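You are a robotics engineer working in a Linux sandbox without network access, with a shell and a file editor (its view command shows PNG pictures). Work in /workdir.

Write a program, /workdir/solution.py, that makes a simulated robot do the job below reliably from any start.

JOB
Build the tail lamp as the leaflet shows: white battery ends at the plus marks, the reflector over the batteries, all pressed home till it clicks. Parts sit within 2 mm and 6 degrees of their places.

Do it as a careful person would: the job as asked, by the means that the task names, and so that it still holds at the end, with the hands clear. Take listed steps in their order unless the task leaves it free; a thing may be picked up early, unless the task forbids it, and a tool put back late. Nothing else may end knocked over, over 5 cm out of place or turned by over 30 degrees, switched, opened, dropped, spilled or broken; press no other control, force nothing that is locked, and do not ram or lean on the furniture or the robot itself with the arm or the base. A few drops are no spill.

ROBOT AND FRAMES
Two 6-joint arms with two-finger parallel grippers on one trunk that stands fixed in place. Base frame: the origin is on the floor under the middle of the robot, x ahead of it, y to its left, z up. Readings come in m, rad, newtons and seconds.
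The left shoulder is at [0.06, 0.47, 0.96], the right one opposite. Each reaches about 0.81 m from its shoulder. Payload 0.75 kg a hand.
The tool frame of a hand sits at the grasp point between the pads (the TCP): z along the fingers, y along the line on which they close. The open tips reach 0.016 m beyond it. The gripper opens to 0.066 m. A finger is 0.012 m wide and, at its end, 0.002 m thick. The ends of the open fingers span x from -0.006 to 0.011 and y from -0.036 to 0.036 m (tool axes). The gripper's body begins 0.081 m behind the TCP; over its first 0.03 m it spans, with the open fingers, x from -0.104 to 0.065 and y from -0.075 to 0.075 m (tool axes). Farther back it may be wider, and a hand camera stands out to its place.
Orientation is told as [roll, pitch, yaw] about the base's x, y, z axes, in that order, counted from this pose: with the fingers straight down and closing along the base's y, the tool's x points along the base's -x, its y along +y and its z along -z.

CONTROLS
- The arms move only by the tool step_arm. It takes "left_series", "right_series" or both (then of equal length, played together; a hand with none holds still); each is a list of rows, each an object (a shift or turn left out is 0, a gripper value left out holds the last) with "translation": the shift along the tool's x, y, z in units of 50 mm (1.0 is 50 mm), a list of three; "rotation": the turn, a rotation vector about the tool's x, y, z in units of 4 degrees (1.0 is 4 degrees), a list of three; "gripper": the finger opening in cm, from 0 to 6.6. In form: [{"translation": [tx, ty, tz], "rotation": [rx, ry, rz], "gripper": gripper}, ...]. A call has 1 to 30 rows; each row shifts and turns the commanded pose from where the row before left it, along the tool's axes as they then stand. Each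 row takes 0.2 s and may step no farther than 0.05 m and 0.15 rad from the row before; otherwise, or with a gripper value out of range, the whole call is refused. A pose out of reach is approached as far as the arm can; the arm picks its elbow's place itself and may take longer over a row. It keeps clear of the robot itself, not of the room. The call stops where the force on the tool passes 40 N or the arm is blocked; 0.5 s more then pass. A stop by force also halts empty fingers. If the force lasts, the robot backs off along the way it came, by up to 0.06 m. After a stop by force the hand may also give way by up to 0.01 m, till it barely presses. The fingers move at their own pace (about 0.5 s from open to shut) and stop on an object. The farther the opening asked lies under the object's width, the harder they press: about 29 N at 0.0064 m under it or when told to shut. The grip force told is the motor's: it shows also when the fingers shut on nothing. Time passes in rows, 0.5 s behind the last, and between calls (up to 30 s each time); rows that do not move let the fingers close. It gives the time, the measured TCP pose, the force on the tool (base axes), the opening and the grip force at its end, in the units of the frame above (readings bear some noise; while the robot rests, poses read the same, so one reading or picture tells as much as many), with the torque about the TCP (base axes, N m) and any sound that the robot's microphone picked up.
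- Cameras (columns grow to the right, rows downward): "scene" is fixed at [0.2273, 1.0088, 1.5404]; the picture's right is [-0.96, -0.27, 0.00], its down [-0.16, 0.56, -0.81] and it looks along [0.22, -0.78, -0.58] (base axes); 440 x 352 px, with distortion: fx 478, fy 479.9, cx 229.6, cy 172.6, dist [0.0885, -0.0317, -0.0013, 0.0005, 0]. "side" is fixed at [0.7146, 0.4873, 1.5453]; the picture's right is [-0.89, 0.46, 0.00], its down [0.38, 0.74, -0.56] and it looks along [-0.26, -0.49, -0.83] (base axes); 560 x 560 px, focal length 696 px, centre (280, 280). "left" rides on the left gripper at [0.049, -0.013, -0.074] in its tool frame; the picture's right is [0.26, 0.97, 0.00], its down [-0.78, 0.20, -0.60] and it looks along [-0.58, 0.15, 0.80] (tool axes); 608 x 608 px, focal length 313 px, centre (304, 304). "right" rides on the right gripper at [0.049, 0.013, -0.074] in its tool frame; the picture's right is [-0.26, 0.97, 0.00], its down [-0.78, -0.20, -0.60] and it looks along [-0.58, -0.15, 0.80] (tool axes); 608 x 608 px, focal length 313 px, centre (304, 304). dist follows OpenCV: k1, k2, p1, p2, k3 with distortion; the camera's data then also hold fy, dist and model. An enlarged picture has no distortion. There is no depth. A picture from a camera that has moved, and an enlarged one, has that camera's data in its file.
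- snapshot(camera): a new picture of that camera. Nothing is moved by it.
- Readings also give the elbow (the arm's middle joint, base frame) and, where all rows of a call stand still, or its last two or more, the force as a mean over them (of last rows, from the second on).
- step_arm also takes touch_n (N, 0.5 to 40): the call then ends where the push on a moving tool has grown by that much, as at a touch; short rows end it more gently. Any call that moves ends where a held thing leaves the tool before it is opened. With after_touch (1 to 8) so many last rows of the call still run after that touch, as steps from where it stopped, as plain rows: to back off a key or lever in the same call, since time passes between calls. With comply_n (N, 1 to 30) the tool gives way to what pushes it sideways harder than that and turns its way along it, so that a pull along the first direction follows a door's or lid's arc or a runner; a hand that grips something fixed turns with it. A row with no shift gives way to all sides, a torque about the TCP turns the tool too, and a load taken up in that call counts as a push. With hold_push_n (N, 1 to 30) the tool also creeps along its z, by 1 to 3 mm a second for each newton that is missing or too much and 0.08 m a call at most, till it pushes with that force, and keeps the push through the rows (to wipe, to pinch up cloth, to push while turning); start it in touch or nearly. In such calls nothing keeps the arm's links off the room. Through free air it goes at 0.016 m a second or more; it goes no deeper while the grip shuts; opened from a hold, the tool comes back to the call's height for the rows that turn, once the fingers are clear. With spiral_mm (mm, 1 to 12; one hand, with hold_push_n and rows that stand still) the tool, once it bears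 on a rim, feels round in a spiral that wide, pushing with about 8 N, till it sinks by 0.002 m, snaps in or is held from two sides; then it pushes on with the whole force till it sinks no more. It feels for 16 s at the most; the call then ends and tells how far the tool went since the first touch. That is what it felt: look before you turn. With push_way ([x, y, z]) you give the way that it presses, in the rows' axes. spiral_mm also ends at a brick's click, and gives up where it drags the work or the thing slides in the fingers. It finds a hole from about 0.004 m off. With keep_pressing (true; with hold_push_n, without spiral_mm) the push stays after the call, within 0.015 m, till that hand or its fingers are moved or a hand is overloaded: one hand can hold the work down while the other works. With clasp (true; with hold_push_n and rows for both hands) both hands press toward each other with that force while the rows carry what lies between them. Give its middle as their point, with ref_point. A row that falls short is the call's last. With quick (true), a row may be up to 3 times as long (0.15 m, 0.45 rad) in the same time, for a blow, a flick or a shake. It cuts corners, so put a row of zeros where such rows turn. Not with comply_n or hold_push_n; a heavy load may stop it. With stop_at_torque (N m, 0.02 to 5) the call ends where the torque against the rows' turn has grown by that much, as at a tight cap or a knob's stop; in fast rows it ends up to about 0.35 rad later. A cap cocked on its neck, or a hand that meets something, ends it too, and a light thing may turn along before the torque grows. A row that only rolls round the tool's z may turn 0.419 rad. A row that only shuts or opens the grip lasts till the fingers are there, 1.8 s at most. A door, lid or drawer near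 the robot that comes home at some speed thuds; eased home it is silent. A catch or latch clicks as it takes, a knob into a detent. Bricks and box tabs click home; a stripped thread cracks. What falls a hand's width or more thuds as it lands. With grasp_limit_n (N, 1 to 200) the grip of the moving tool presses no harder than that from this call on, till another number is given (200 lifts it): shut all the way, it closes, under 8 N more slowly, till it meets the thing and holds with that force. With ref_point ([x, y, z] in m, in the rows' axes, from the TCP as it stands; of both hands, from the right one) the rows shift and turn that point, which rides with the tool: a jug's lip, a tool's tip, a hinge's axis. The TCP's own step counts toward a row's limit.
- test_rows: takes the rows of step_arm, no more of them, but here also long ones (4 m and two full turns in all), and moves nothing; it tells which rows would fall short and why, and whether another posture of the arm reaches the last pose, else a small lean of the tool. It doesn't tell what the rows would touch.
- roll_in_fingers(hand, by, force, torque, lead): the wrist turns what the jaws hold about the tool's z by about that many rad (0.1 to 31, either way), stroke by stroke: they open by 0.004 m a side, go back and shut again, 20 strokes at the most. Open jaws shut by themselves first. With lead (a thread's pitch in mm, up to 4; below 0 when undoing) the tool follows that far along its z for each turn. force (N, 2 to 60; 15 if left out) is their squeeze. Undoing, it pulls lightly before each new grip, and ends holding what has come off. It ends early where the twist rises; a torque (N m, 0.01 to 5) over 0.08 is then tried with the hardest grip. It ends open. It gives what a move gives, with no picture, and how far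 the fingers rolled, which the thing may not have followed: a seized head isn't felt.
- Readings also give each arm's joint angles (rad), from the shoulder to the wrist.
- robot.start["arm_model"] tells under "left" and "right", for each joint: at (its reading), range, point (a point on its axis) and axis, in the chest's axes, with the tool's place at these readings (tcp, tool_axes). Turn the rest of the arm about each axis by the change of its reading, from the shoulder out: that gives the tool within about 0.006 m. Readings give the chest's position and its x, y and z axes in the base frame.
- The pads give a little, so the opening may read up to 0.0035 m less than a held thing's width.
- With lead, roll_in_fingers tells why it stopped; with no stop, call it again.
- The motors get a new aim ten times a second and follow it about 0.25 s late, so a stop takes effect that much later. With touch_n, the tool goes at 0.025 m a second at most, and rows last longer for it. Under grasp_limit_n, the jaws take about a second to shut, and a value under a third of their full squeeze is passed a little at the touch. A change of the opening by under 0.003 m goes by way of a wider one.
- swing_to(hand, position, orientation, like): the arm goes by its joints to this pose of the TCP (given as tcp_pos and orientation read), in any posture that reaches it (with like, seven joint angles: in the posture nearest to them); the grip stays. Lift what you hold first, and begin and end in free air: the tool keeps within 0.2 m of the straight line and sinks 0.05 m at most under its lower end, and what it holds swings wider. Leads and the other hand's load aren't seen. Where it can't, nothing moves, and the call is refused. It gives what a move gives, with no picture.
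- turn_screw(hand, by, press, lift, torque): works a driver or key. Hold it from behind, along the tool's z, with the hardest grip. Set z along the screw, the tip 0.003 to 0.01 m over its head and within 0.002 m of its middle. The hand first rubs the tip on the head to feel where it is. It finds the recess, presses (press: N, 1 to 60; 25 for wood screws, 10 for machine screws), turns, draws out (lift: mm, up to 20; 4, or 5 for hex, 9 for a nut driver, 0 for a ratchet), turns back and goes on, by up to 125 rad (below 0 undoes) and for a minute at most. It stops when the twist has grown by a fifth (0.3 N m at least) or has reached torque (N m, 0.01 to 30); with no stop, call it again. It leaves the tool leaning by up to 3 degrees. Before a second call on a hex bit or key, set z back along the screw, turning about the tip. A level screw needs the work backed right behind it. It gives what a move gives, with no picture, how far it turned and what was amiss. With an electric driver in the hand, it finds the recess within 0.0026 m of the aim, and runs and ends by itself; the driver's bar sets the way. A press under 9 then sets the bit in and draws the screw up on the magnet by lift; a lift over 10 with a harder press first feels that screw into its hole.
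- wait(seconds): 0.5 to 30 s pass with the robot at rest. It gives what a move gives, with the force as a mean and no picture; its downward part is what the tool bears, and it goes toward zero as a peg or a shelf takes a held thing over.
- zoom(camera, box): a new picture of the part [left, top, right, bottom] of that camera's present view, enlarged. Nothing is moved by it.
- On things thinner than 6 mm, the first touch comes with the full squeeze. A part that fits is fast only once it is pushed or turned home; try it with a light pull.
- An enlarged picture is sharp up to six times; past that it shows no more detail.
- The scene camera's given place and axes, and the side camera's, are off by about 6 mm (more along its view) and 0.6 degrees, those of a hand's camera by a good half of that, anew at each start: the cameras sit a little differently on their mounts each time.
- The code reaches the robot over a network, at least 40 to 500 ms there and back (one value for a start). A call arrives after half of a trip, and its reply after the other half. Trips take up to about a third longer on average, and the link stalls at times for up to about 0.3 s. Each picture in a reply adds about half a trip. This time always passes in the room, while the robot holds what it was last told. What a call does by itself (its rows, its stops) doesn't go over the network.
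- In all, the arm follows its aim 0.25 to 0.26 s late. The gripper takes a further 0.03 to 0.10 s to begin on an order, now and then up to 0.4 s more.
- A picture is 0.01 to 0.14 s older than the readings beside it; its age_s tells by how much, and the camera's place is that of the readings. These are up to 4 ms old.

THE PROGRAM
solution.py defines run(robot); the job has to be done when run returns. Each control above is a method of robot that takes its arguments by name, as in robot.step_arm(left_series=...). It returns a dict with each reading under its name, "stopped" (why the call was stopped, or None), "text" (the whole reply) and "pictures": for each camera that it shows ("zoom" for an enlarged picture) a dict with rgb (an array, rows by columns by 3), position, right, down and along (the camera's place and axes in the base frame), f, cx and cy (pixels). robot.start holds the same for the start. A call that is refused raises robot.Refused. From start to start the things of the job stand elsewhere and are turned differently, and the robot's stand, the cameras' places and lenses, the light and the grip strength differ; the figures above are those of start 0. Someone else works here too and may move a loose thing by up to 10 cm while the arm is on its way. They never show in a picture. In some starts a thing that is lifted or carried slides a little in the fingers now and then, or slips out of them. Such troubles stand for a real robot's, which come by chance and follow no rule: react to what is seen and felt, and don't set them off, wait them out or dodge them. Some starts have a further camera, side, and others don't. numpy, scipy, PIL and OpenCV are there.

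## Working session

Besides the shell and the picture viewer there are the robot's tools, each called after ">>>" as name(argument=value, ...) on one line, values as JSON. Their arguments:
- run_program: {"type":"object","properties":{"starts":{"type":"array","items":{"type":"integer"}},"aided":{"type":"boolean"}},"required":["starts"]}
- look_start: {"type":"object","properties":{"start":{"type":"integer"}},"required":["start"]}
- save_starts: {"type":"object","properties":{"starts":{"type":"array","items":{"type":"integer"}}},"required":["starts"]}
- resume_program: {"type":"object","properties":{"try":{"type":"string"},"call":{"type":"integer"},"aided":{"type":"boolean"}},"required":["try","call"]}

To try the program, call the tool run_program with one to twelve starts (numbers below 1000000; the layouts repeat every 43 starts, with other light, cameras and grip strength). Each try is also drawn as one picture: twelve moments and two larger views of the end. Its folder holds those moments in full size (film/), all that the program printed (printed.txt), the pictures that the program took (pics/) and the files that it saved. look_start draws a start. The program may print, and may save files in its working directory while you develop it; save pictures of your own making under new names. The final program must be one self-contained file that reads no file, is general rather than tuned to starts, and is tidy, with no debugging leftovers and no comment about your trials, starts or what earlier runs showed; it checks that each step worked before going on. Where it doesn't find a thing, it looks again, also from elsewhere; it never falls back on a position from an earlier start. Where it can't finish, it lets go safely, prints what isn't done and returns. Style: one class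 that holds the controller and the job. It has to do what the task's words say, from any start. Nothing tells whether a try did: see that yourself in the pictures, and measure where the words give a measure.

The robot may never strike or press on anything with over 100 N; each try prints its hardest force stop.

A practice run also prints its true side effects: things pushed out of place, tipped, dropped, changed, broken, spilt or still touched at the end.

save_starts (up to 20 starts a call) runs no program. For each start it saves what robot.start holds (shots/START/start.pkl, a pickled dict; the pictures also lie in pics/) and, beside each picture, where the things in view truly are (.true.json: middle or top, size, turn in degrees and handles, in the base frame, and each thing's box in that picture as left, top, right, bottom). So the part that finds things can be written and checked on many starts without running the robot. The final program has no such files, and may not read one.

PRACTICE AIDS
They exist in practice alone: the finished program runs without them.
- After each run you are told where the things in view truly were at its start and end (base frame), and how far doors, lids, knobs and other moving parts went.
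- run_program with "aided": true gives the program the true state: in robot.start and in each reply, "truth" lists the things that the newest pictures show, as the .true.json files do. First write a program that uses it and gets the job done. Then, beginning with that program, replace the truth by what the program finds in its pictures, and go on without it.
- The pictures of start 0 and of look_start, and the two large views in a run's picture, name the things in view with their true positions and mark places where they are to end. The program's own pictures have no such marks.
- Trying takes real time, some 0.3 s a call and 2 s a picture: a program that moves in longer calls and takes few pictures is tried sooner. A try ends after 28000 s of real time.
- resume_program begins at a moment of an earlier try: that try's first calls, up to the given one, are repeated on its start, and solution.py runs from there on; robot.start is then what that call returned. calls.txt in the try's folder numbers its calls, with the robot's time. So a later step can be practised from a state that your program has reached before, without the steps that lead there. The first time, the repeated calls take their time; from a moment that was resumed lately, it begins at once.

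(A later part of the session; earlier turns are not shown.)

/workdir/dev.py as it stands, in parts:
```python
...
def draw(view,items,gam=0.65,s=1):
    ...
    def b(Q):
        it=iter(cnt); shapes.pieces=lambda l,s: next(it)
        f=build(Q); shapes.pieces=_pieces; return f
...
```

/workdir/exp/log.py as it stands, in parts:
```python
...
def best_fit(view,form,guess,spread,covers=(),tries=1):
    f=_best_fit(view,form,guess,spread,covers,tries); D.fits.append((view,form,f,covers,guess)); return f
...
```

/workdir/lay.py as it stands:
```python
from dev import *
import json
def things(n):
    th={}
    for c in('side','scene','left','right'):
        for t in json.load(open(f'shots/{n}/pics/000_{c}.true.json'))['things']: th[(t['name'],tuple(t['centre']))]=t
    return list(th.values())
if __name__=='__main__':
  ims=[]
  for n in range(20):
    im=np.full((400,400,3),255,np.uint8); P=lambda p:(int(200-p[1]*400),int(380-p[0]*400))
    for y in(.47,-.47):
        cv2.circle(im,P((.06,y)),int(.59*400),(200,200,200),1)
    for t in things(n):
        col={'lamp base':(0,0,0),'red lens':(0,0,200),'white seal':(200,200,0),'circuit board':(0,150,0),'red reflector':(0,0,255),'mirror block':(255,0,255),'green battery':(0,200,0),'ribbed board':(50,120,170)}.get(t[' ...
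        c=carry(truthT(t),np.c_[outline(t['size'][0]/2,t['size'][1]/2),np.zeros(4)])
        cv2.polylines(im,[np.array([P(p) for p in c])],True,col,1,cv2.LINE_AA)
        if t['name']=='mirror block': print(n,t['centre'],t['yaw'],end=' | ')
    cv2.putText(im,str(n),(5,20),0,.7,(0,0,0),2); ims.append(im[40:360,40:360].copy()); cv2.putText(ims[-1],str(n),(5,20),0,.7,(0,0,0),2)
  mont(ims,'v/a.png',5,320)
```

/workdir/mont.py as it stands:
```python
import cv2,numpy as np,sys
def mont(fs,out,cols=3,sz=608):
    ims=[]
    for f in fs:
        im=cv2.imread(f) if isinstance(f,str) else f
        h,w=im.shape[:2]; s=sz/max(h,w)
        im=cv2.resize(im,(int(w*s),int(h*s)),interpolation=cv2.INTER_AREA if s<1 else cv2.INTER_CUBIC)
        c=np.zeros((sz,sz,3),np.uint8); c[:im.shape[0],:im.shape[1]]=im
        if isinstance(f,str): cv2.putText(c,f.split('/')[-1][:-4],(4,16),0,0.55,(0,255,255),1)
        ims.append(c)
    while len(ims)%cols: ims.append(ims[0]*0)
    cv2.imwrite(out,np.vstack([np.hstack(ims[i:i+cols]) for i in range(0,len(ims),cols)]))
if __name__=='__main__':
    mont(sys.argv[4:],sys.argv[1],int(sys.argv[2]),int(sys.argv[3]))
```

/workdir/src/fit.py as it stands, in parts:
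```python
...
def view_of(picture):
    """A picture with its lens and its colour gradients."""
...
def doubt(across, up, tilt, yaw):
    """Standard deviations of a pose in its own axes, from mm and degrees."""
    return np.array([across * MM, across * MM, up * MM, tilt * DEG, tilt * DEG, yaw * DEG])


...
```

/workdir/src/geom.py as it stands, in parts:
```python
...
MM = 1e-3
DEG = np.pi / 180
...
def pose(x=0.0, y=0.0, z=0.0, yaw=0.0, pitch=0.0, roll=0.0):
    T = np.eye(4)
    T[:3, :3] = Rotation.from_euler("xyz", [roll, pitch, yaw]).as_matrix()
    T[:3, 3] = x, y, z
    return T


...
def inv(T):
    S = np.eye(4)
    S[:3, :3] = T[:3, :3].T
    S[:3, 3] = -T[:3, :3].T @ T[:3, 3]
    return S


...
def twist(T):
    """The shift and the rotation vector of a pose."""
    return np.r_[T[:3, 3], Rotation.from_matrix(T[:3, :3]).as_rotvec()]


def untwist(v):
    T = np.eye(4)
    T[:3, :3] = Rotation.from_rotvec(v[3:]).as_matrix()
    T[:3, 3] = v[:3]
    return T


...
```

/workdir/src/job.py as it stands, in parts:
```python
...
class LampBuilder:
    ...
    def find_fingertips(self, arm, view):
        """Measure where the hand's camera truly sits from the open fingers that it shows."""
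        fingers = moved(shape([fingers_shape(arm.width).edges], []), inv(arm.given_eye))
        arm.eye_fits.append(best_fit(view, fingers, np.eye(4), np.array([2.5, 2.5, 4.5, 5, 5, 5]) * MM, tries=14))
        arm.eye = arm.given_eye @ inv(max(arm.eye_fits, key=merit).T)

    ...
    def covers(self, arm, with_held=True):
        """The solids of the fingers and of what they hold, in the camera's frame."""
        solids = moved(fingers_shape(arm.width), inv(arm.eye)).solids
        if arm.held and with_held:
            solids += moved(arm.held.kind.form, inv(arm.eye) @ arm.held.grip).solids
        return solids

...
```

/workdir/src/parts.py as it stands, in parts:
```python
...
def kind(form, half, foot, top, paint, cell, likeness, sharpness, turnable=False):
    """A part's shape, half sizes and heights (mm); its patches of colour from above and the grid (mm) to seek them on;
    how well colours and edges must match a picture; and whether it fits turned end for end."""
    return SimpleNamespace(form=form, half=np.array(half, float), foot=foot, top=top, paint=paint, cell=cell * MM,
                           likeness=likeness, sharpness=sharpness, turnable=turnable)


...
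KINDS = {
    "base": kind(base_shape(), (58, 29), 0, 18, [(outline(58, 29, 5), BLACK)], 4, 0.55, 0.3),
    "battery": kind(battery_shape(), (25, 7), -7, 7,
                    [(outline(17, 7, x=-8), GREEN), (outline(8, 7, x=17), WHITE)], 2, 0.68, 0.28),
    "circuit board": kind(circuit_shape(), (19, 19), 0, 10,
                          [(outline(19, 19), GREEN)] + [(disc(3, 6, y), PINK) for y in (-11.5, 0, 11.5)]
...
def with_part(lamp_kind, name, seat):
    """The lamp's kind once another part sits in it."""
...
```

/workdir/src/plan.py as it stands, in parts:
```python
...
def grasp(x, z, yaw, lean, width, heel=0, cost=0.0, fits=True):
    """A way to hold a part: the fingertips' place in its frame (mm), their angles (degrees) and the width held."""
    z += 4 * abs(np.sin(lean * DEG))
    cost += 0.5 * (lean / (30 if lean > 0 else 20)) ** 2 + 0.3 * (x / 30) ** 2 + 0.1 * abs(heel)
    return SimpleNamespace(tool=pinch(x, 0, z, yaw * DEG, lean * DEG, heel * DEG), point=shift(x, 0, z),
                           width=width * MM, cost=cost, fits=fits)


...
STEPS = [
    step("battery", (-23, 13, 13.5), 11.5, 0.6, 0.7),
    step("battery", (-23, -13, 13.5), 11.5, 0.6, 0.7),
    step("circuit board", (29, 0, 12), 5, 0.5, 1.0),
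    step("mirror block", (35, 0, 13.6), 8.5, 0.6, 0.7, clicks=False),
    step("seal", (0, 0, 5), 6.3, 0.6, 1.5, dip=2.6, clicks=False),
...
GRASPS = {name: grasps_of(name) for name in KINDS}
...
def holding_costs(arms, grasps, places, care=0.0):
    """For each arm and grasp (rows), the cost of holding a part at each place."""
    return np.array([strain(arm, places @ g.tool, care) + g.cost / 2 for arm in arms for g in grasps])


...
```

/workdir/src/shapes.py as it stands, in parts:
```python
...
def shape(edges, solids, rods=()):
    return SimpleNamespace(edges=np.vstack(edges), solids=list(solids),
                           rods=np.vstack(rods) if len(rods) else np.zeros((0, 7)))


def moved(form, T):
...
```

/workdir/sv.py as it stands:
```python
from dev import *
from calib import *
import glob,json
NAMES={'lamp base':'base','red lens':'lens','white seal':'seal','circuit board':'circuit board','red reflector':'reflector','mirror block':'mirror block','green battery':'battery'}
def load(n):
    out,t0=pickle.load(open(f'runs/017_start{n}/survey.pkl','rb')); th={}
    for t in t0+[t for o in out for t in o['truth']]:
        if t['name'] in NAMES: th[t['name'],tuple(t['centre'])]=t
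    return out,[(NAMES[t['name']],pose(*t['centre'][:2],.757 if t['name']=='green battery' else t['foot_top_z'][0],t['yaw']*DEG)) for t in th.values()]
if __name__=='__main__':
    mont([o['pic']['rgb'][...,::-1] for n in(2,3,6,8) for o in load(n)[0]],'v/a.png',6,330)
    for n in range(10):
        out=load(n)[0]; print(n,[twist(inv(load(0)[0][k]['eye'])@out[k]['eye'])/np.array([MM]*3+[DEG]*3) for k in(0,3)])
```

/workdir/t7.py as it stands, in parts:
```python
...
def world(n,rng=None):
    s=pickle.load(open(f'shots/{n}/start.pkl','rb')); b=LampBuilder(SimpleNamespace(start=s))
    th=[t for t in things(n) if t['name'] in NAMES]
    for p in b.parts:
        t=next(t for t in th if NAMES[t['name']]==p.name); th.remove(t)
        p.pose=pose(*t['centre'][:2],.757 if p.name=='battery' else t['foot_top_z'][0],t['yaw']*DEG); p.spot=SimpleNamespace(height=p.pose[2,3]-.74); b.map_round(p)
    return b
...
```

```bash
cd /workdir && ls -la --time-style=full-iso runs/019_start16/pics | head -20; ls -la --time-style=full-iso runs/019_start16/d0*.jpg | awk '{print $7,$9}' | head -50; nproc; uptime
```

```text
total 51312
drwxr-xr-x 2 agent agent  12288 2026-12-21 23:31:20.591011188 +0000 .
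drwxr-xr-x 4 agent agent   4096 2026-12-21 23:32:13.468642662 +0000 ..
-rw-r--r-- 1 agent agent    198 1970-01-01 00:00:00.000000000 +0000 000_left.json
-rw-r--r-- 1 agent agent 441606 1970-01-01 00:00:00.000000000 +0000 000_left.png
-rw-r--r-- 1 agent agent    199 1970-01-01 00:00:00.000000000 +0000 000_right.json
-rw-r--r-- 1 agent agent 467966 1970-01-01 00:00:00.000000000 +0000 000_right.png
-rw-r--r-- 1 agent agent    274 1970-01-01 00:00:00.000000000 +0000 000_scene.json
-rw-r--r-- 1 agent agent 223269 1970-01-01 00:00:00.000000000 +0000 000_scene.png
-rw-r--r-- 1 agent agent    196 1970-01-01 00:00:00.000000000 +0000 000_side.json
-rw-r--r-- 1 agent agent 461255 1970-01-01 00:00:00.000000000 +0000 000_side.png
-rw-r--r-- 1 agent agent    195 1970-01-01 00:00:00.000000000 +0000 004_left.json
-rw-r--r-- 1 agent agent 448599 1970-01-01 00:00:00.000000000 +0000 004_left.png
-rw-r--r-- 1 agent agent    195 1970-01-01 00:00:00.000000000 +0000 005_zoom.json
-rw-r--r-- 1 agent agent 383327 1970-01-01 00:00:00.000000000 +0000 005_zoom.png
-rw-r--r-- 1 agent agent    199 1970-01-01 00:00:00.000000000 +0000 006_zoom.json
-rw-r--r-- 1 agent agent 373948 1970-01-01 00:00:00.000000000 +0000 006_zoom.png
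-rw-r--r-- 1 agent agent    202 1970-01-01 00:00:00.000000000 +0000 008_zoom.json
-rw-r--r-- 1 agent agent 382485 1970-01-01 00:00:00.000000000 +0000 008_zoom.png
-rw-r--r-- 1 agent agent    202 1970-01-01 00:00:00.000000000 +0000 009_zoom.json
23:11:52.816610791 runs/019_start16/d0053_sight_base.jpg
23:11:58.989712454 runs/019_start16/d0055_sight_battery.jpg
23:12:08.297808056 runs/019_start16/d0059_sight_battery.jpg
23:12:30.620593086 runs/019_start16/d0069_held.jpg
23:12:37.632151500 runs/019_start16/d0071_cmp.jpg
23:12:50.260656213 runs/019_start16/d0075_cmp.jpg
23:12:59.802114184 runs/019_start16/d0078_cmp.jpg
23:13:20.179476109 runs/019_start16/d0086_seating.jpg
23:13:25.264144005 runs/019_start16/d0087_sight_base.jpg
23:13:39.956595992 runs/019_start16/d0089_sight_base.jpg
23:13:53.662065246 runs/019_start16/d0092_sight_battery.jpg
23:13:58.791826637 runs/019_start16/d0094_sight_battery.jpg
23:14:10.012597252 runs/019_start16/d0099_held.jpg
23:14:26.400597939 runs/019_start16/d0102_cmp.jpg
23:15:10.829414468 runs/019_start16/d0113_cmp.jpg
23:15:23.494733855 runs/019_start16/d0116_cmp.jpg
23:15:42.344146071 runs/019_start16/d0123_seating.jpg
23:15:47.944601357 runs/019_start16/d0124_sight_base.jpg
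23:16:13.185664374 runs/019_start16/d0127_sight_base.jpg
23:16:28.669699975 runs/019_start16/d0130_sight_circuit_board.jpg
23:16:34.550763322 runs/019_start16/d0132_sight_circuit_board.jpg
23:16:47.224616062 runs/019_start16/d0137_held.jpg
23:17:06.660679623 runs/019_start16/d0140_cmp.jpg
23:17:19.899871593 runs/019_start16/d0145_cmp.jpg
23:17:26.390067217 runs/019_start16/d0147_cmp.jpg
23:17:41.427779421 runs/019_start16/d0154_seating.jpg
23:17:47.377206725 runs/019_start16/d0155_sight_base.jpg
23:18:04.592607084 runs/019_start16/d0157_sight_base.jpg
23:18:14.101320432 runs/019_start16/d0159_sight_mirror_block.jpg
23:18:20.297615453 runs/019_start16/d0162_sight_mirror_block.jpg
23:18:32.299238575 runs/019_start16/d0168_held.jpg
23:18:41.872171195 runs/019_start16/d0170_cmp.jpg
23:19:08.944609781 runs/019_start16/d0178_cmp.jpg
23:19:20.387249935 runs/019_start16/d0181_cmp.jpg
23:19:53.808611661 runs/019_start16/d0191_seating.jpg
23:20:00.824611956 runs/019_start16/d0192_sight_base.jpg
23:20:17.592035532 runs/019_start16/d0194_sight_base.jpg
23:20:27.624794496 runs/019_start16/d0196_sight_seal.jpg
23:20:33.175979884 runs/019_start16/d0198_sight_seal.jpg
23:20:50.478016807 runs/019_start16/d0205_held.jpg
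23:21:07.234543184 runs/019_start16/d0207_cmp.jpg
23:21:34.509985653 runs/019_start16/d0213_cmp.jpg
23:22:00.241274132 runs/019_start16/d0217_cmp.jpg
23:22:21.461043836 runs/019_start16/d0219_cmp.jpg
23:22:47.471394597 runs/019_start16/d0226_cmp.jpg
23:23:14.209439922 runs/019_start16/d0230_cmp.jpg
23:23:42.289227224 runs/019_start16/d0232_cmp.jpg
23:24:16.456316844 runs/019_start16/d0237_cmp.jpg
23:24:41.430774395 runs/019_start16/d0242_cmp.jpg
23:25:00.692624524 runs/019_start16/d0246_cmp.jpg
2
 23:44:45 up  7:55,  0 users,  load average: 0.00, 0.10, 0.19
```

```bash
cd /workdir/runs/019_start2 && python3 ../../mont.py ../../v/a.png 4 400 d0486* d0488* d0492* d0494* d0508* d0518* d0521* d0526* d0531* d0535* d0541* d0292*; sed -n '/MOVE reflector/,$p' printed.txt | head -12 | cut -c1-170
```

```text
 472 MOVE reflector left x0 yaw180 lean-0 heel0 w44 from (452 210 758.6 -82°) to None clock 1100.9
 475   sight base far True 0.53/859[ 2.2 -0.8  1.3 -1.1 -0.6  0.1] 0.35/830[-2.3  1.2  0.9 -0.2  0.  -6.2] (440 128 740.8 -6°)
 477   sight reflector far True 0.61/232[-0.1  0.6  0.   0.3 -0.3  0. ] 0.61/232[-0.   0.6  0.   0.4 -0.2 -6.8] (452 210 758.6 -82°)
 479   sight reflector near True 0.60/232[-0.   0.1 -0.1 -0.3 -0.  -0.1] (452 210 758.5 -82°)
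 480    grip 58.0 -> 58.2
 482    grip 0.0 -> 42.9
 484   held 0.56/199[-0.4  0.   0.3 -0.5 -0.1 -0. ] width 42.9
 486   cmp 0.56/198[-0.1 -0.2  0.2  0.4  0.5  0.1] 0.51/455[ 0.7 -0.2  0.5 -0.2 -0.3 -0. ] REL [ 0.3  1.4 18.7  0.6  0.7 -0.2]
 488   cmp 0.44/199[ 0.   0.1 -0.  -0.2 -0.2 -0. ] 0.44/199[ 0.   0.1 -0.  -0.4 -0.3 -0.1] 0.51/491[-0.2 -0.1  0.2  0.   0.1 -0.1] REL [ 1.7  1.7  7.   1.9 -2.   0. ]
 492   cmp 0.32/198[-0.  -0.1  0.   0.1 -0.2  0. ] 0.44/195[-3.   0.1  2.3  0.5 -7.6  0.3] 0.64/389[ 0.7 -1.9 -0.3 -0.3  0.   0.9] REL [-3.1 -0.5  4.1  0.4 -8.2  0. ]
 492   lowered 4.14099333044892
 494   cmp 0.40/194[-0.9  0.  -0.  -0.   0.2 -0. ] 0.65/346[-0.1 -0.1  0.2 -0.   0.1 -0. ] REL [-4.3 -0.4 13.   0.3 -8.   0.1]
```

View /workdir/v/a.png

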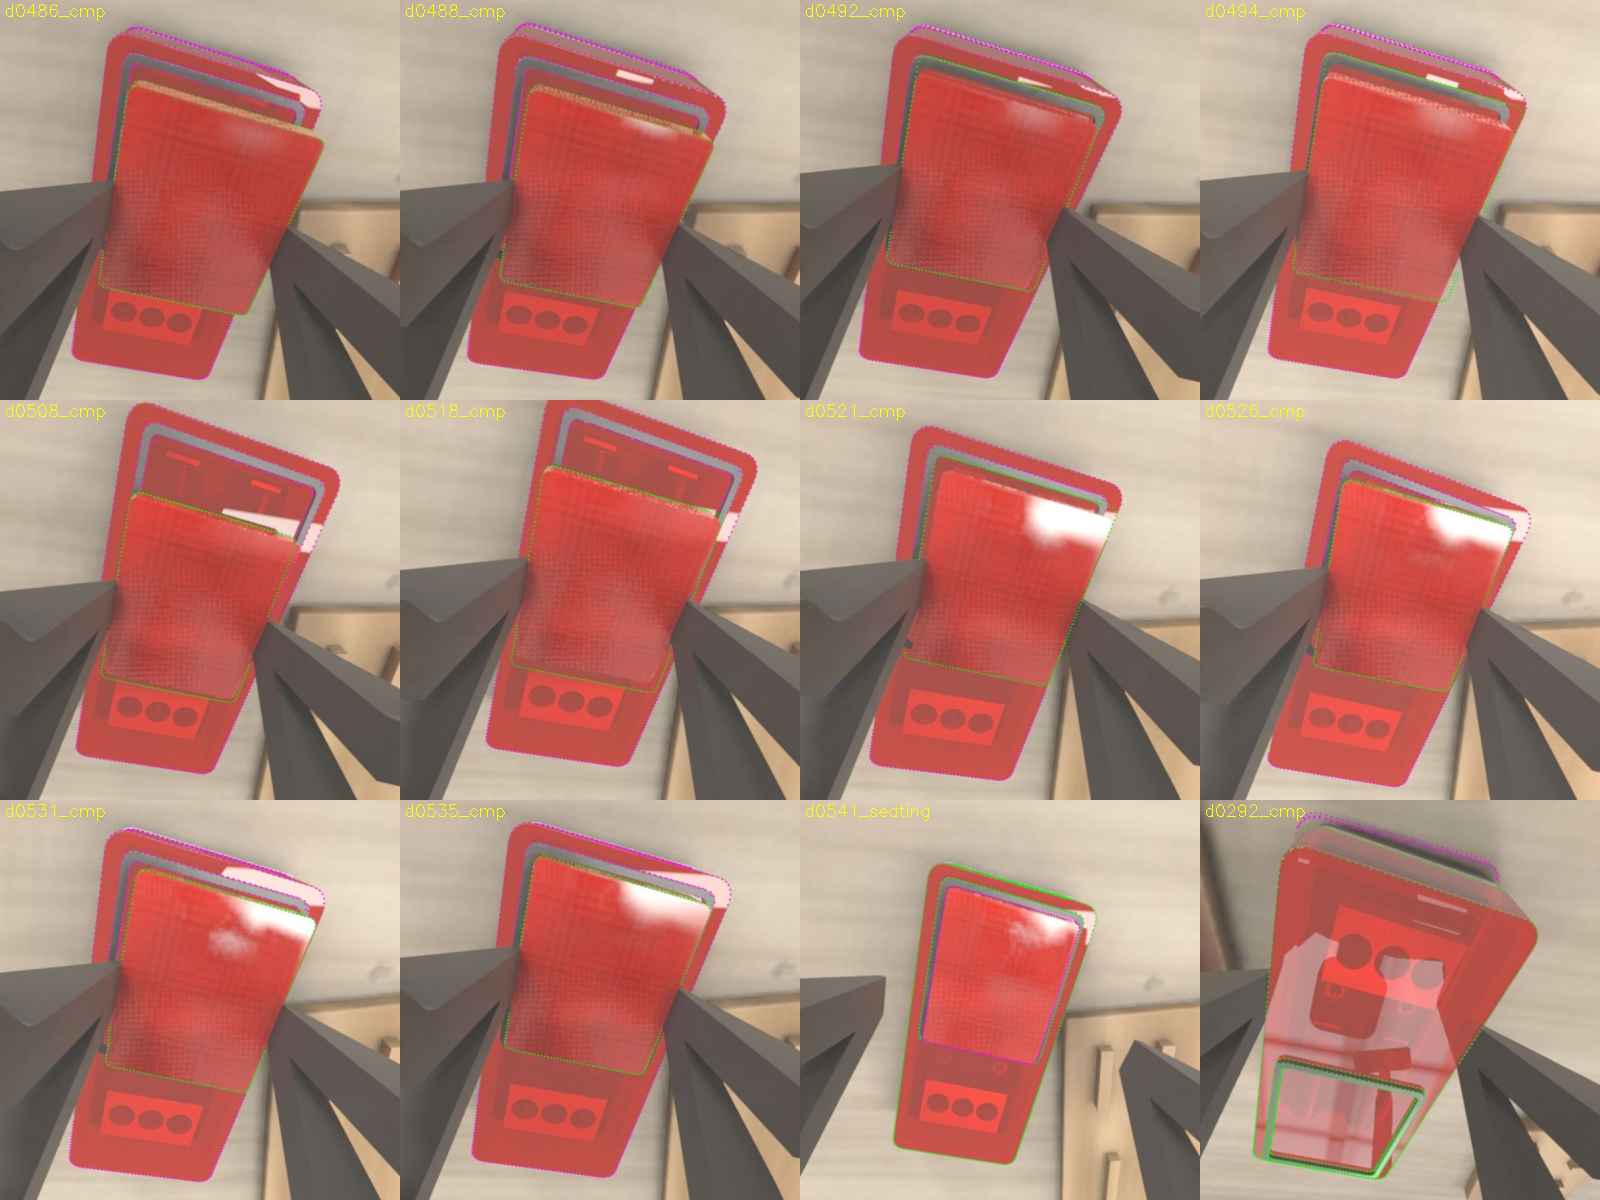

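```bash
cd /workdir && cat > t8.py <<'EOF'
from t7 import *
for n in range(20):
    try: b=world(n)
    except StopIteration: print(n,'incomplete'); continue
    out=[]
    for p in b.parts:
        d=min(np.linalg.norm(p.pose[:2,3]-a.chain.shoulder[:2]) for a in b.arms)
        own=np.array([p.pose,p.pose@pose(yaw=np.pi)] if p.kind.turnable else [p.pose])
        c=holding_costs(b.arms,GRASPS[p.name],own).min()
        out.append(f"{p.name[:4]} {d:.3f} {c:4.1f}")
    print(f'{n:2d}',' | '.join(out))
print(b.arms[0].chain.lengths,b.arms[0].chain.wrist,b.arms[0].chain.shoulder)
EOF
python3 t8.py; python3 lay.py >/dev/null
```

```text
 0 base 0.641  0.6 | batt 0.554  0.0 | batt 0.577  0.0 | circ 0.387  0.0 | mirr 0.478  0.0 | seal 0.476  0.0 | lens 0.652  1.1 | refl 0.402  0.0
 1 base 0.604  0.2 | batt 0.472  0.0 | batt 0.495  0.0 | circ 0.471  0.0 | mirr 0.704  inf | seal 0.543  0.0 | lens 0.537 -0.1 | refl 0.529  0.0
 2 base 0.506  0.0 | batt 0.534  0.0 | batt 0.562  0.0 | circ 0.437  0.0 | mirr 0.432  0.0 | seal 0.526  0.0 | lens 0.609  0.0 | refl 0.476  0.0
 3 base 0.653  0.3 | batt 0.380  0.0 | batt 0.415  0.0 | circ 0.436  0.0 | mirr 0.337  0.0 | seal 0.525  0.0 | lens 0.499 -0.1 | refl 0.478  0.0
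 4 base 0.566  0.0 | batt 0.429  0.0 | batt 0.471  0.0 | circ 0.423  0.0 | mirr 0.517  0.0 | seal 0.506  0.0 | lens 0.604  0.0 | refl 0.472  0.0
 5 base 0.648  1.1 | batt 0.501  0.0 | batt 0.525  0.0 | circ 0.388  0.0 | mirr 0.556  0.0 | seal 0.476  0.0 | lens 0.638  inf | refl 0.430  0.0
 6 base 0.702  0.6 | batt 0.494  0.0 | batt 0.511  0.0 | circ 0.482  0.0 | mirr 0.439  0.0 | seal 0.556  0.0 | lens 0.595  0.0 | refl 0.539  0.0
 7 base 0.617  0.8 | batt 0.436  0.0 | batt 0.444  0.0 | circ 0.431  0.0 | mirr 0.523  0.0 | seal 0.522  0.0 | lens 0.550 -0.1 | refl 0.464  0.0
 8 base 0.621  0.9 | batt 0.514  0.0 | batt 0.540  0.0 | circ 0.433  0.0 | mirr 0.421  0.0 | seal 0.478  0.0 | lens 0.634 -0.0 | refl 0.498  0.0
 9 base 0.622  0.2 | batt 0.512  0.0 | batt 0.521  0.0 | circ 0.462  0.0 | mirr 0.418  0.0 | seal 0.553  0.0 | lens 0.623  0.0 | refl 0.494  0.0
10 base 0.582  0.0 | batt 0.505  0.0 | batt 0.535  0.0 | circ 0.388  0.0 | mirr 0.465  0.0 | seal 0.476  0.0 | lens 0.621  0.1 | refl 0.431  0.0
11 base 0.600  0.1 | batt 0.417  0.0 | batt 0.448  0.0 | circ 0.400  0.0 | mirr 0.545  0.0 | seal 0.469  0.0 | lens 0.507 -0.0 | refl 0.460  0.0
12 base 0.652  1.0 | batt 0.500  0.0 | batt 0.527  0.0 | circ 0.435  0.0 | mirr 0.464  0.0 | seal 0.511  0.0 | lens 0.621  inf | refl 0.490  0.0
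13 base 0.647  0.2 | batt 0.522  0.0 | batt 0.549  0.0 | circ 0.334  0.0 | mirr 0.523  0.0 | seal 0.423  0.0 | lens 0.579 -0.1 | refl 0.350  0.0
14 base 0.567  0.0 | batt 0.437  0.0 | batt 0.465  0.0 | circ 0.362  0.0 | mirr 0.588  0.0 | seal 0.443  0.0 | lens 0.519 -0.1 | refl 0.412  0.0
15 base 0.517  0.0 | batt 0.413  0.0 | batt 0.427  0.0 | circ 0.408  0.0 | mirr 0.353  0.0 | seal 0.491  0.0 | lens 0.579 -0.1 | refl 0.458  0.0
16 base 0.485  0.0 | batt 0.473  0.0 | batt 0.507  0.0 | circ 0.307  0.0 | mirr 0.483  0.0 | seal 0.370  0.0 | lens 0.631  0.1 | refl 0.368  0.0
17 base 0.593  0.5 | batt 0.443  0.0 | batt 0.480  0.0 | circ 0.332  0.0 | mirr 0.491  0.0 | seal 0.416  0.0 | lens 0.561 -0.0 | refl 0.380  0.0
18 base 0.623  0.1 | batt 0.392  0.0 | batt 0.414  0.0 | circ 0.466  0.0 | mirr 0.318  0.0 | seal 0.545  0.0 | lens 0.515 -0.1 | refl 0.520  0.0
19 base 0.626  0.4 | batt 0.501  0.0 | batt 0.518  0.0 | circ 0.438  0.0 | mirr 0.613  0.2 | seal 0.515  0.0 | lens 0.543 -0.0 | refl 0.494  0.0
[0.31 0.3 ] [-0.   0.  -0.2] [0.06 0.47 0.96]
```

View /workdir/v/a.png

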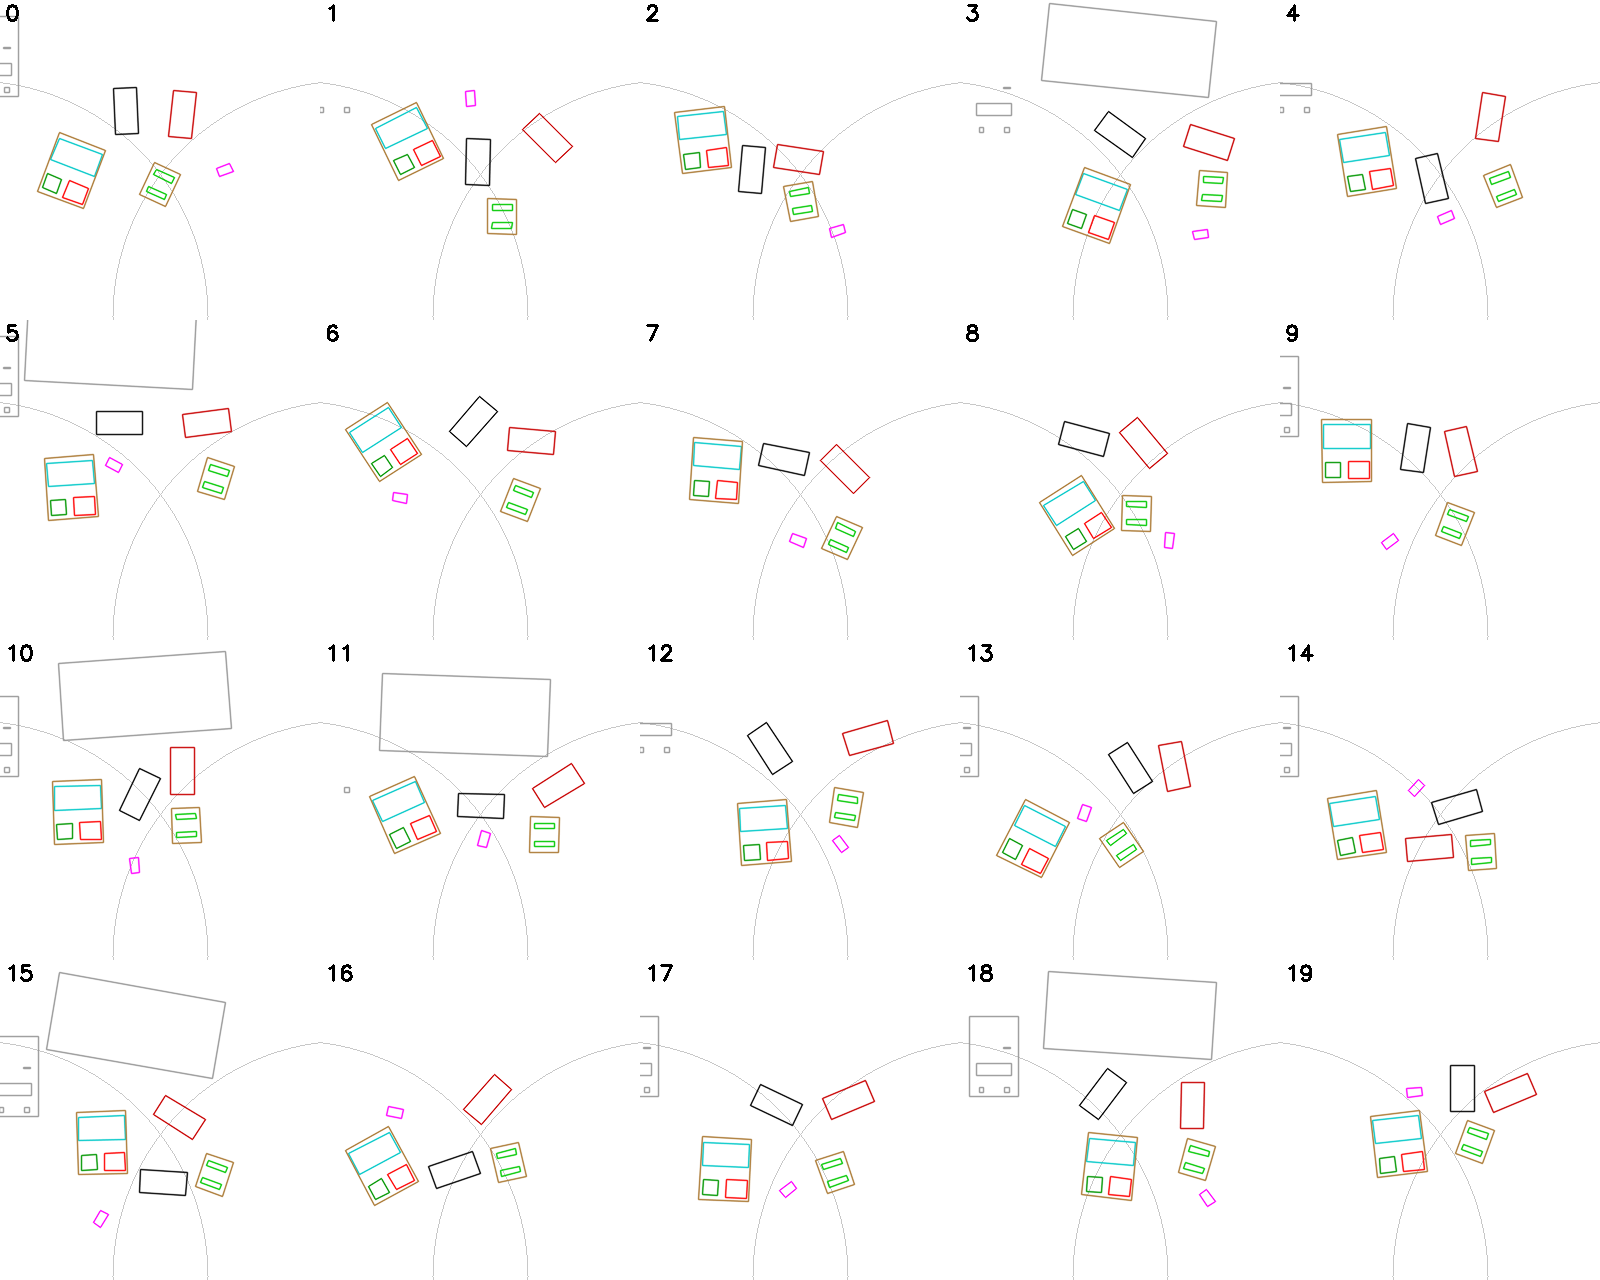

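```bash
cd /workdir/runs/019_start16 && python3 ../../mont.py ../../v/a.png 3 608 d0295* d0301* d0307* ../019_start2/d0385* ../019_start2/d0457* ../019_start2/d0464*
```

```text
(no output)
```

View /workdir/v/a.png

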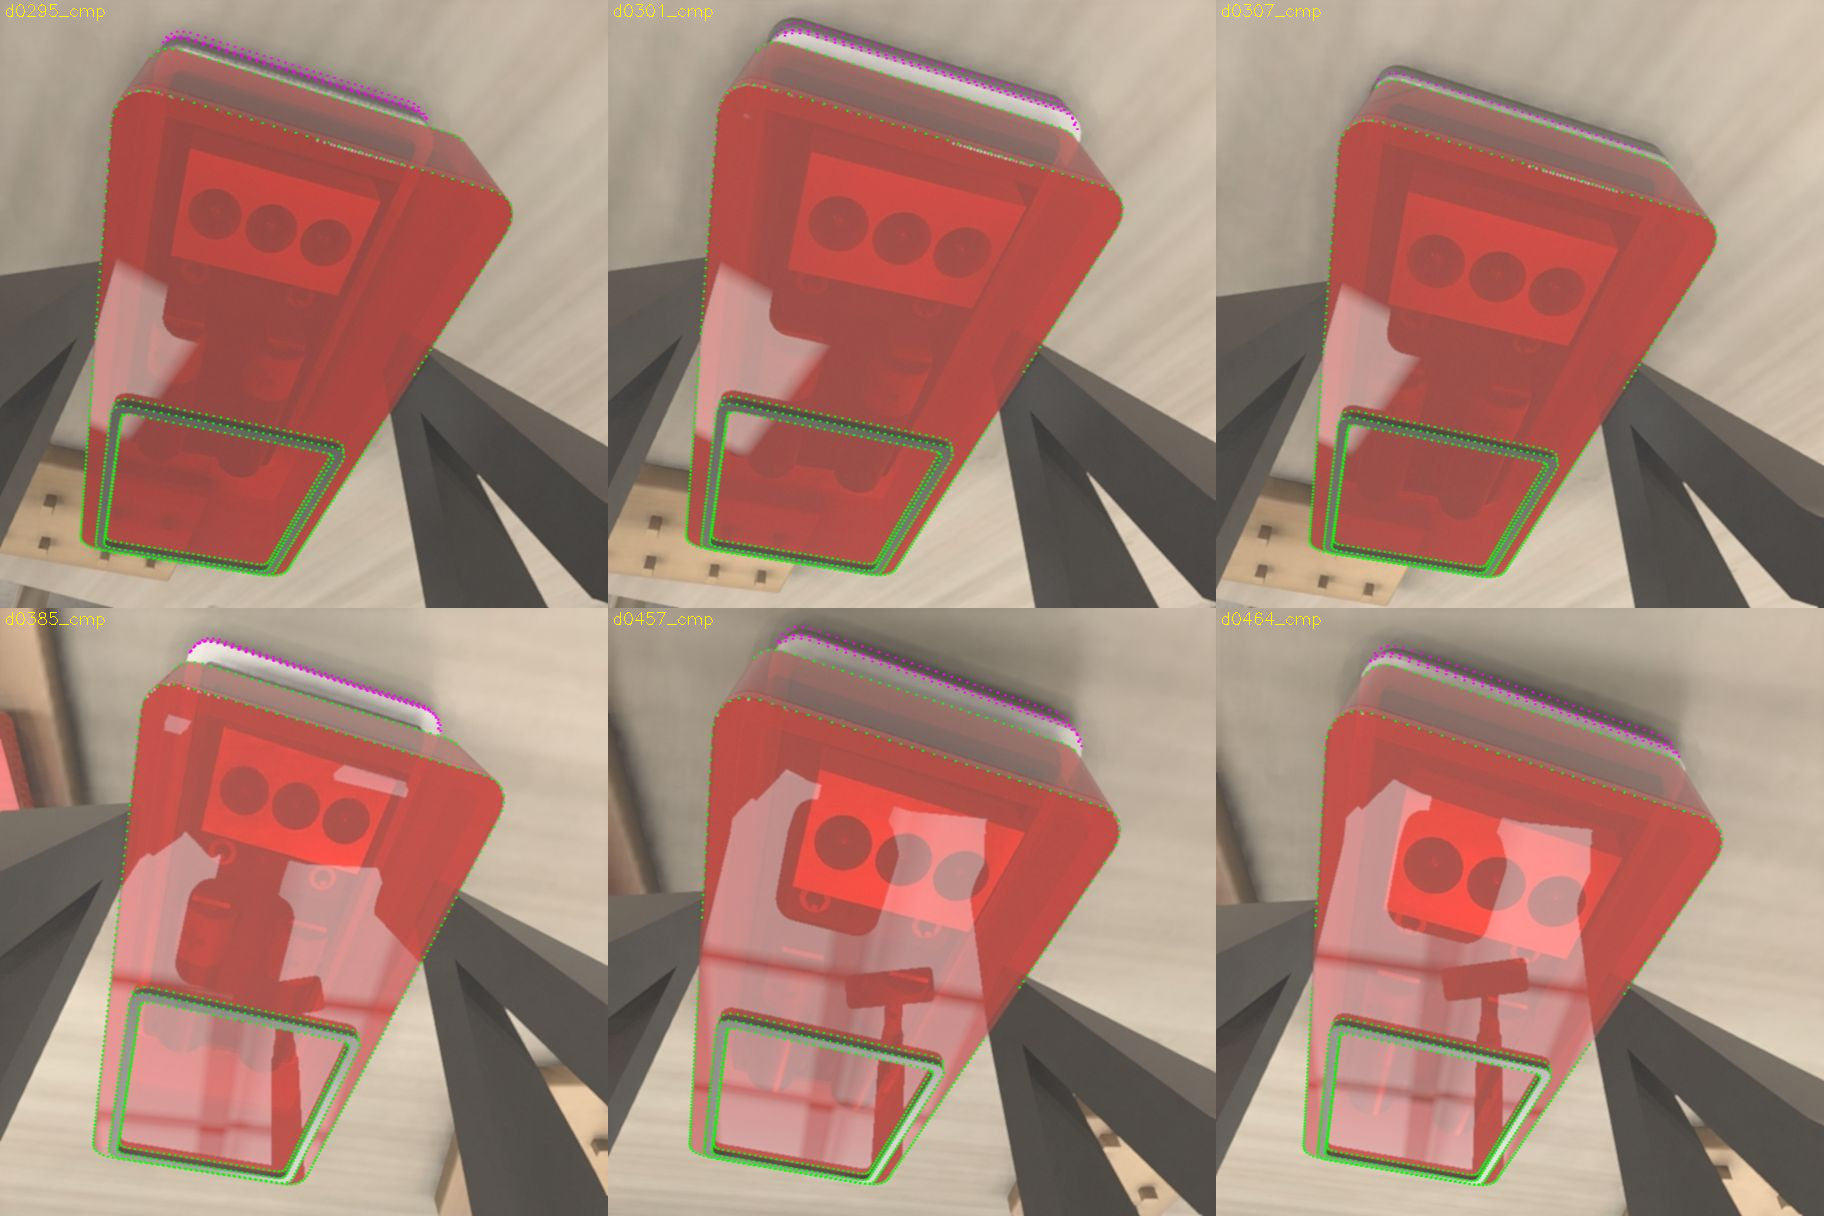

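```bash
cd /workdir && cat dev.py | head -30; ls runs/019_start16/pics | sed -n 200,215p; cat runs/019_start16/pics/30*_zoom.json | head -3
```

```text
import sys; sys.path.insert(0,'/workdir/src')
import pickle, shapes
from fit import *
from mont import mont
from scipy.optimize import least_squares
np.set_printoptions(precision=2,suppress=True,linewidth=200)
def draw(view,items,gam=0.65,s=1):
    im=(255*(view.rgb[...,::-1]/255.)**gam).astype('uint8')
    im=cv2.resize(im,None,fx=s,fy=s,interpolation=cv2.INTER_CUBIC)
    cols=[(0,255,0),(255,0,255),(255,255,0),(0,255,255),(255,0,0)]
    for k,it in enumerate(items):
        rows,_=visible_edges(view,it[0],it[1],it[2] if len(it)>2 else ())
        for u in project(view,carry(it[1],rows[:,:3])):
            u=(u+.5)*s-.5
            cv2.circle(im,(int(u[0]*16),int(u[1]*16)),12,cols[k%5],-1,cv2.LINE_AA,4)
    return im
def truthT(t):
    return pose(t['centre'][0],t['centre'][1],t['foot_top_z'][0],t['yaw']*DEG)
def allrows(form,T):
    eye=inv(T)[:3,3]; rows=[form.edges]
    if len(form.rods):
        middle, axis, radius = form.rods[:, :3], form.rods[:, 3:6], form.rods[:, 6:]
        out = eye - middle
        out -= axis * (out * axis).sum(1, keepdims=True)
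        sine = np.minimum(radius / np.linalg.norm(out, axis=1, keepdims=True), 1)
        for side in (1, -1):
            way = unit(out) * sine + side * np.cross(axis, unit(out)) * np.sqrt(1 - sine ** 2)
            rows.append(np.c_[middle + radius * way, axis])
    return np.vstack(rows)
_pieces=shapes.pieces
303_zoom.png
306_zoom.json
306_zoom.png
310_zoom.json
310_zoom.png
314_zoom.json
314_zoom.png
323_zoom.json
323_zoom.png
326_zoom.json
326_zoom.png
329_zoom.json
329_zoom.png
332_zoom.json
332_zoom.png
339_zoom.json
{"position": [0.3144, 0.0918, 0.8721], "right": [0.804, 0.5898, -0.0766], "down": [0.4797, -0.5669, 0.6698], "along": [0.3516, -0.5752, -0.7386], "f": 497.4, "cx": 212.7, "cy": 482.6, "age_s": 0.109}{"position": [0.3148, 0.0913, 0.8728], "right": [0.8041, 0.5896, -0.0766], "down": [0.4787, -0.5656, 0.6715], "along": [0.3526, -0.5767, -0.737], "f": 472.7, "cx": 199.1, "cy": 458.6, "age_s": 0.12}{"position": [0.4208, 0.0329, 0.8789], "right": [0.3983, 0.9015, -0.1695], "down": [0.5086, -0.0632, 0.8587], "along": [0.7634, -0.4282, -0.4836], "f": 521.9, "cx": 186.6, "cy": 506.4, "age_s": 0.137}{"position": [0.4196, 0.0345, 0.8373], "right": [0.3902, 0.9057, -0.1657], "down": [0.5138, -0.0649, 0.8554], "along": [0.7639, -0.419, -0.4908], "f": 532.1, "cx": 225.9, "cy": 514.6, "age_s": 0.129}
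```

```bash
cd /workdir && cat > t9.py <<'EOF'
from dev import *
from job import *
import json,glob
SC=np.array([MM]*3+[DEG]*3)
def pic(run,call):
    # the n-th picture of the calls
    calls=[l.split() for l in open(f'runs/{run}/calls.txt')]; k=sum(c[3] in('zoom','snapshot') for c in calls[:call])
    fs=sorted(f for f in glob.glob(f'runs/{run}/pics/*.json') if '/000_' not in f); f=fs[k-1]
    d=json.load(open(f)); d['rgb']=cv2.imread(f[:-4]+'png')[...,::-1]; return view_of(d)
lamp=KINDS['base']
for s in STEPS[:5]: lamp=with_part(lamp,s.name,s.seat)
ims=[]
for run,call,x,lean,rel in [('019_start16',295,20,8,(2.2,-.9,18.9,-.3,-.5,0)),('019_start16',301,20,8,(-.6,2.6,8.2,-2.8,1.3,0)),('019_start16',303,20,8,(.9,1.5,9.2,-2.7,1,0)),('019_start16',307,20,8,(1,-1.2,1.9,0,.4,.2)),
   ('019_start2',287,20,8,(-3.7,-1.9,19.2,.2,.8,0)),('019_start2',292,20,8,(1.5,1.5,9,-2.7,1.3,0)),('019_start2',385,32,0,(-1.4,.2,20,0,.1,.2)),('019_start2',393,32,0,(-.8,2.4,8.6,-2.9,1.3,0)),('019_start2',396,32,0,(1.5,1.5,8.6,-2.9,1.3,0)),
   ('019_start2',447,20,8,(.7,-2,17.8,-.1,-4.7,0)),('019_start2',457,20,8,(-.6,2.5,8.1,-2.9,.9,.7)),('019_start2',464,20,8,(-.9,-.3,.5,-.4,.2,.4))]:
    v=pic(run,call); b=LampBuilder(SimpleNamespace(start=pickle.load(open(f'shots/{run[9:]}/start.pkl','rb')))); arm=b.arms[0]
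    arm.width=.066; b.find_fingertips(arm,pic(run,3)); arm.width=.057
    cov=b.covers(arm); g=inv(arm.eye)@inv(grasp(x,14,0,lean,58).tool)
    f=best_fit(v,KINDS['lens'].form,g,doubt(3,3,4,2),cov,16)
    G=f.T@inv(untwist(np.array(rel)*SC))@inv(STEPS[5].seat)
    c2=cov+moved(shape([np.zeros((0,6))],KINDS['lens'].form.solids[1:]),f.T).solids
    r=best_fit(v,lamp.form,G,doubt(2.5,1.2,.6,1.2),c2,3)
    m=best_fit(v,KINDS['mirror block'].form,G@STEPS[3].seat,doubt(2.5,.6,.6,1.2),c2,3)
    print(run,call,'%.2f'%f.score,'lamp %.2f/%d'%(r.score,r.count),twist(inv(r.T@STEPS[5].seat)@f.T)/SC,'mirror %.2f/%d'%(m.score,m.count),twist(inv(m.T@inv(STEPS[3].seat)@STEPS[5].seat)@f.T)/SC,rel)
    ims.append(draw(v,[(lamp.form,r.T,c2)]))
mont(ims[:3]+ims[5:6]+ims[8:9]+ims[10:11],'v/a.png',3,608)
EOF
python3 t9.py
```

```text
019_start16 295 0.52 lamp 0.14/1631 [ 2.76 -1.02 17.37  0.15 -0.55 -0.02] mirror 0.40/244 [ 2.7  -1.03 17.47 -0.28 -0.2   0.  ] (2.2, -0.9, 18.9, -0.3, -0.5, 0)
019_start16 301 0.54 lamp 0.11/1707 [-2.6   1.46  6.54 -2.68  3.32 -0.12] mirror 0.35/270 [-1.42  1.73  6.83 -2.36  1.36 -0.22] (-0.6, 2.6, 8.2, -2.8, 1.3, 0)
019_start16 303 0.53 lamp 0.13/1704 [ 0.69  0.46  8.1  -3.11  0.28  0.1 ] mirror 0.37/270 [-0.1   0.19  7.58 -2.58  1.38 -0.18] (0.9, 1.5, 9.2, -2.7, 1, 0)
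019_start16 307 0.52 lamp 0.13/1584 [-0.71 -0.5   0.84  0.16  0.21  0.01] mirror 0.38/244 [-1.   -0.6   0.99 -0.09  0.79  0.03] (1, -1.2, 1.9, 0, 0.4, 0.2)
019_start2 287 0.49 lamp 0.21/1683 [-1.05 -1.71 18.7  -0.48  0.86  0.14] mirror 0.40/237 [-0.71 -2.44 19.1   0.18  1.18  1.29] (-3.7, -1.9, 19.2, 0.2, 0.8, 0)
019_start2 292 0.47 lamp 0.12/1788 [ 2.05  0.95  8.37 -3.01  0.17  0.44] mirror 0.37/269 [ 2.27  0.69  8.91 -2.78  0.09  1.37] (1.5, 1.5, 9, -2.7, 1.3, 0)
019_start2 385 0.54 lamp 0.20/1715 [-1.4   0.25 20.81 -0.04  0.12  0.3 ] mirror 0.42/238 [-1.34 -0.41 20.74  0.04 -0.02  1.35] (-1.4, 0.2, 20, 0, 0.1, 0.2)
019_start2 393 0.52 lamp 0.12/1922 [-0.79  2.18  8.91 -3.03  1.34  0.15] mirror 0.39/263 [-0.44  1.8   9.23 -2.34  0.92  1.08] (-0.8, 2.4, 8.6, -2.9, 1.3, 0)
019_start2 396 0.53 lamp 0.13/1855 [ 1.43  1.55  8.69 -2.98  1.1   0.17] mirror 0.41/263 [ 1.96  1.3   9.34 -2.22  0.76  1.09] (1.5, 1.5, 8.6, -2.9, 1.3, 0)
019_start2 447 0.51 lamp 0.17/1692 [ 0.86 -1.99 18.07 -0.18 -4.17  0.16] mirror 0.42/237 [ 1.13 -2.55 18.15  0.11 -4.7   1.2 ] (0.7, -2, 17.8, -0.1, -4.7, 0)
019_start2 457 0.49 lamp 0.11/1918 [-0.62  2.42  8.21 -2.86  1.32  0.78] mirror 0.42/270 [-0.16  2.1   8.44 -2.55  0.66  1.61] (-0.6, 2.5, 8.1, -2.9, 0.9, 0.7)
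019_start2 464 0.50 lamp 0.14/1595 [-0.99 -0.13  0.64 -0.21  0.75  0.43] mirror 0.41/246 [-0.47 -0.54  0.61  0.02  0.04  1.3 ] (-0.9, -0.3, 0.5, -0.4, 0.2, 0.4)
```

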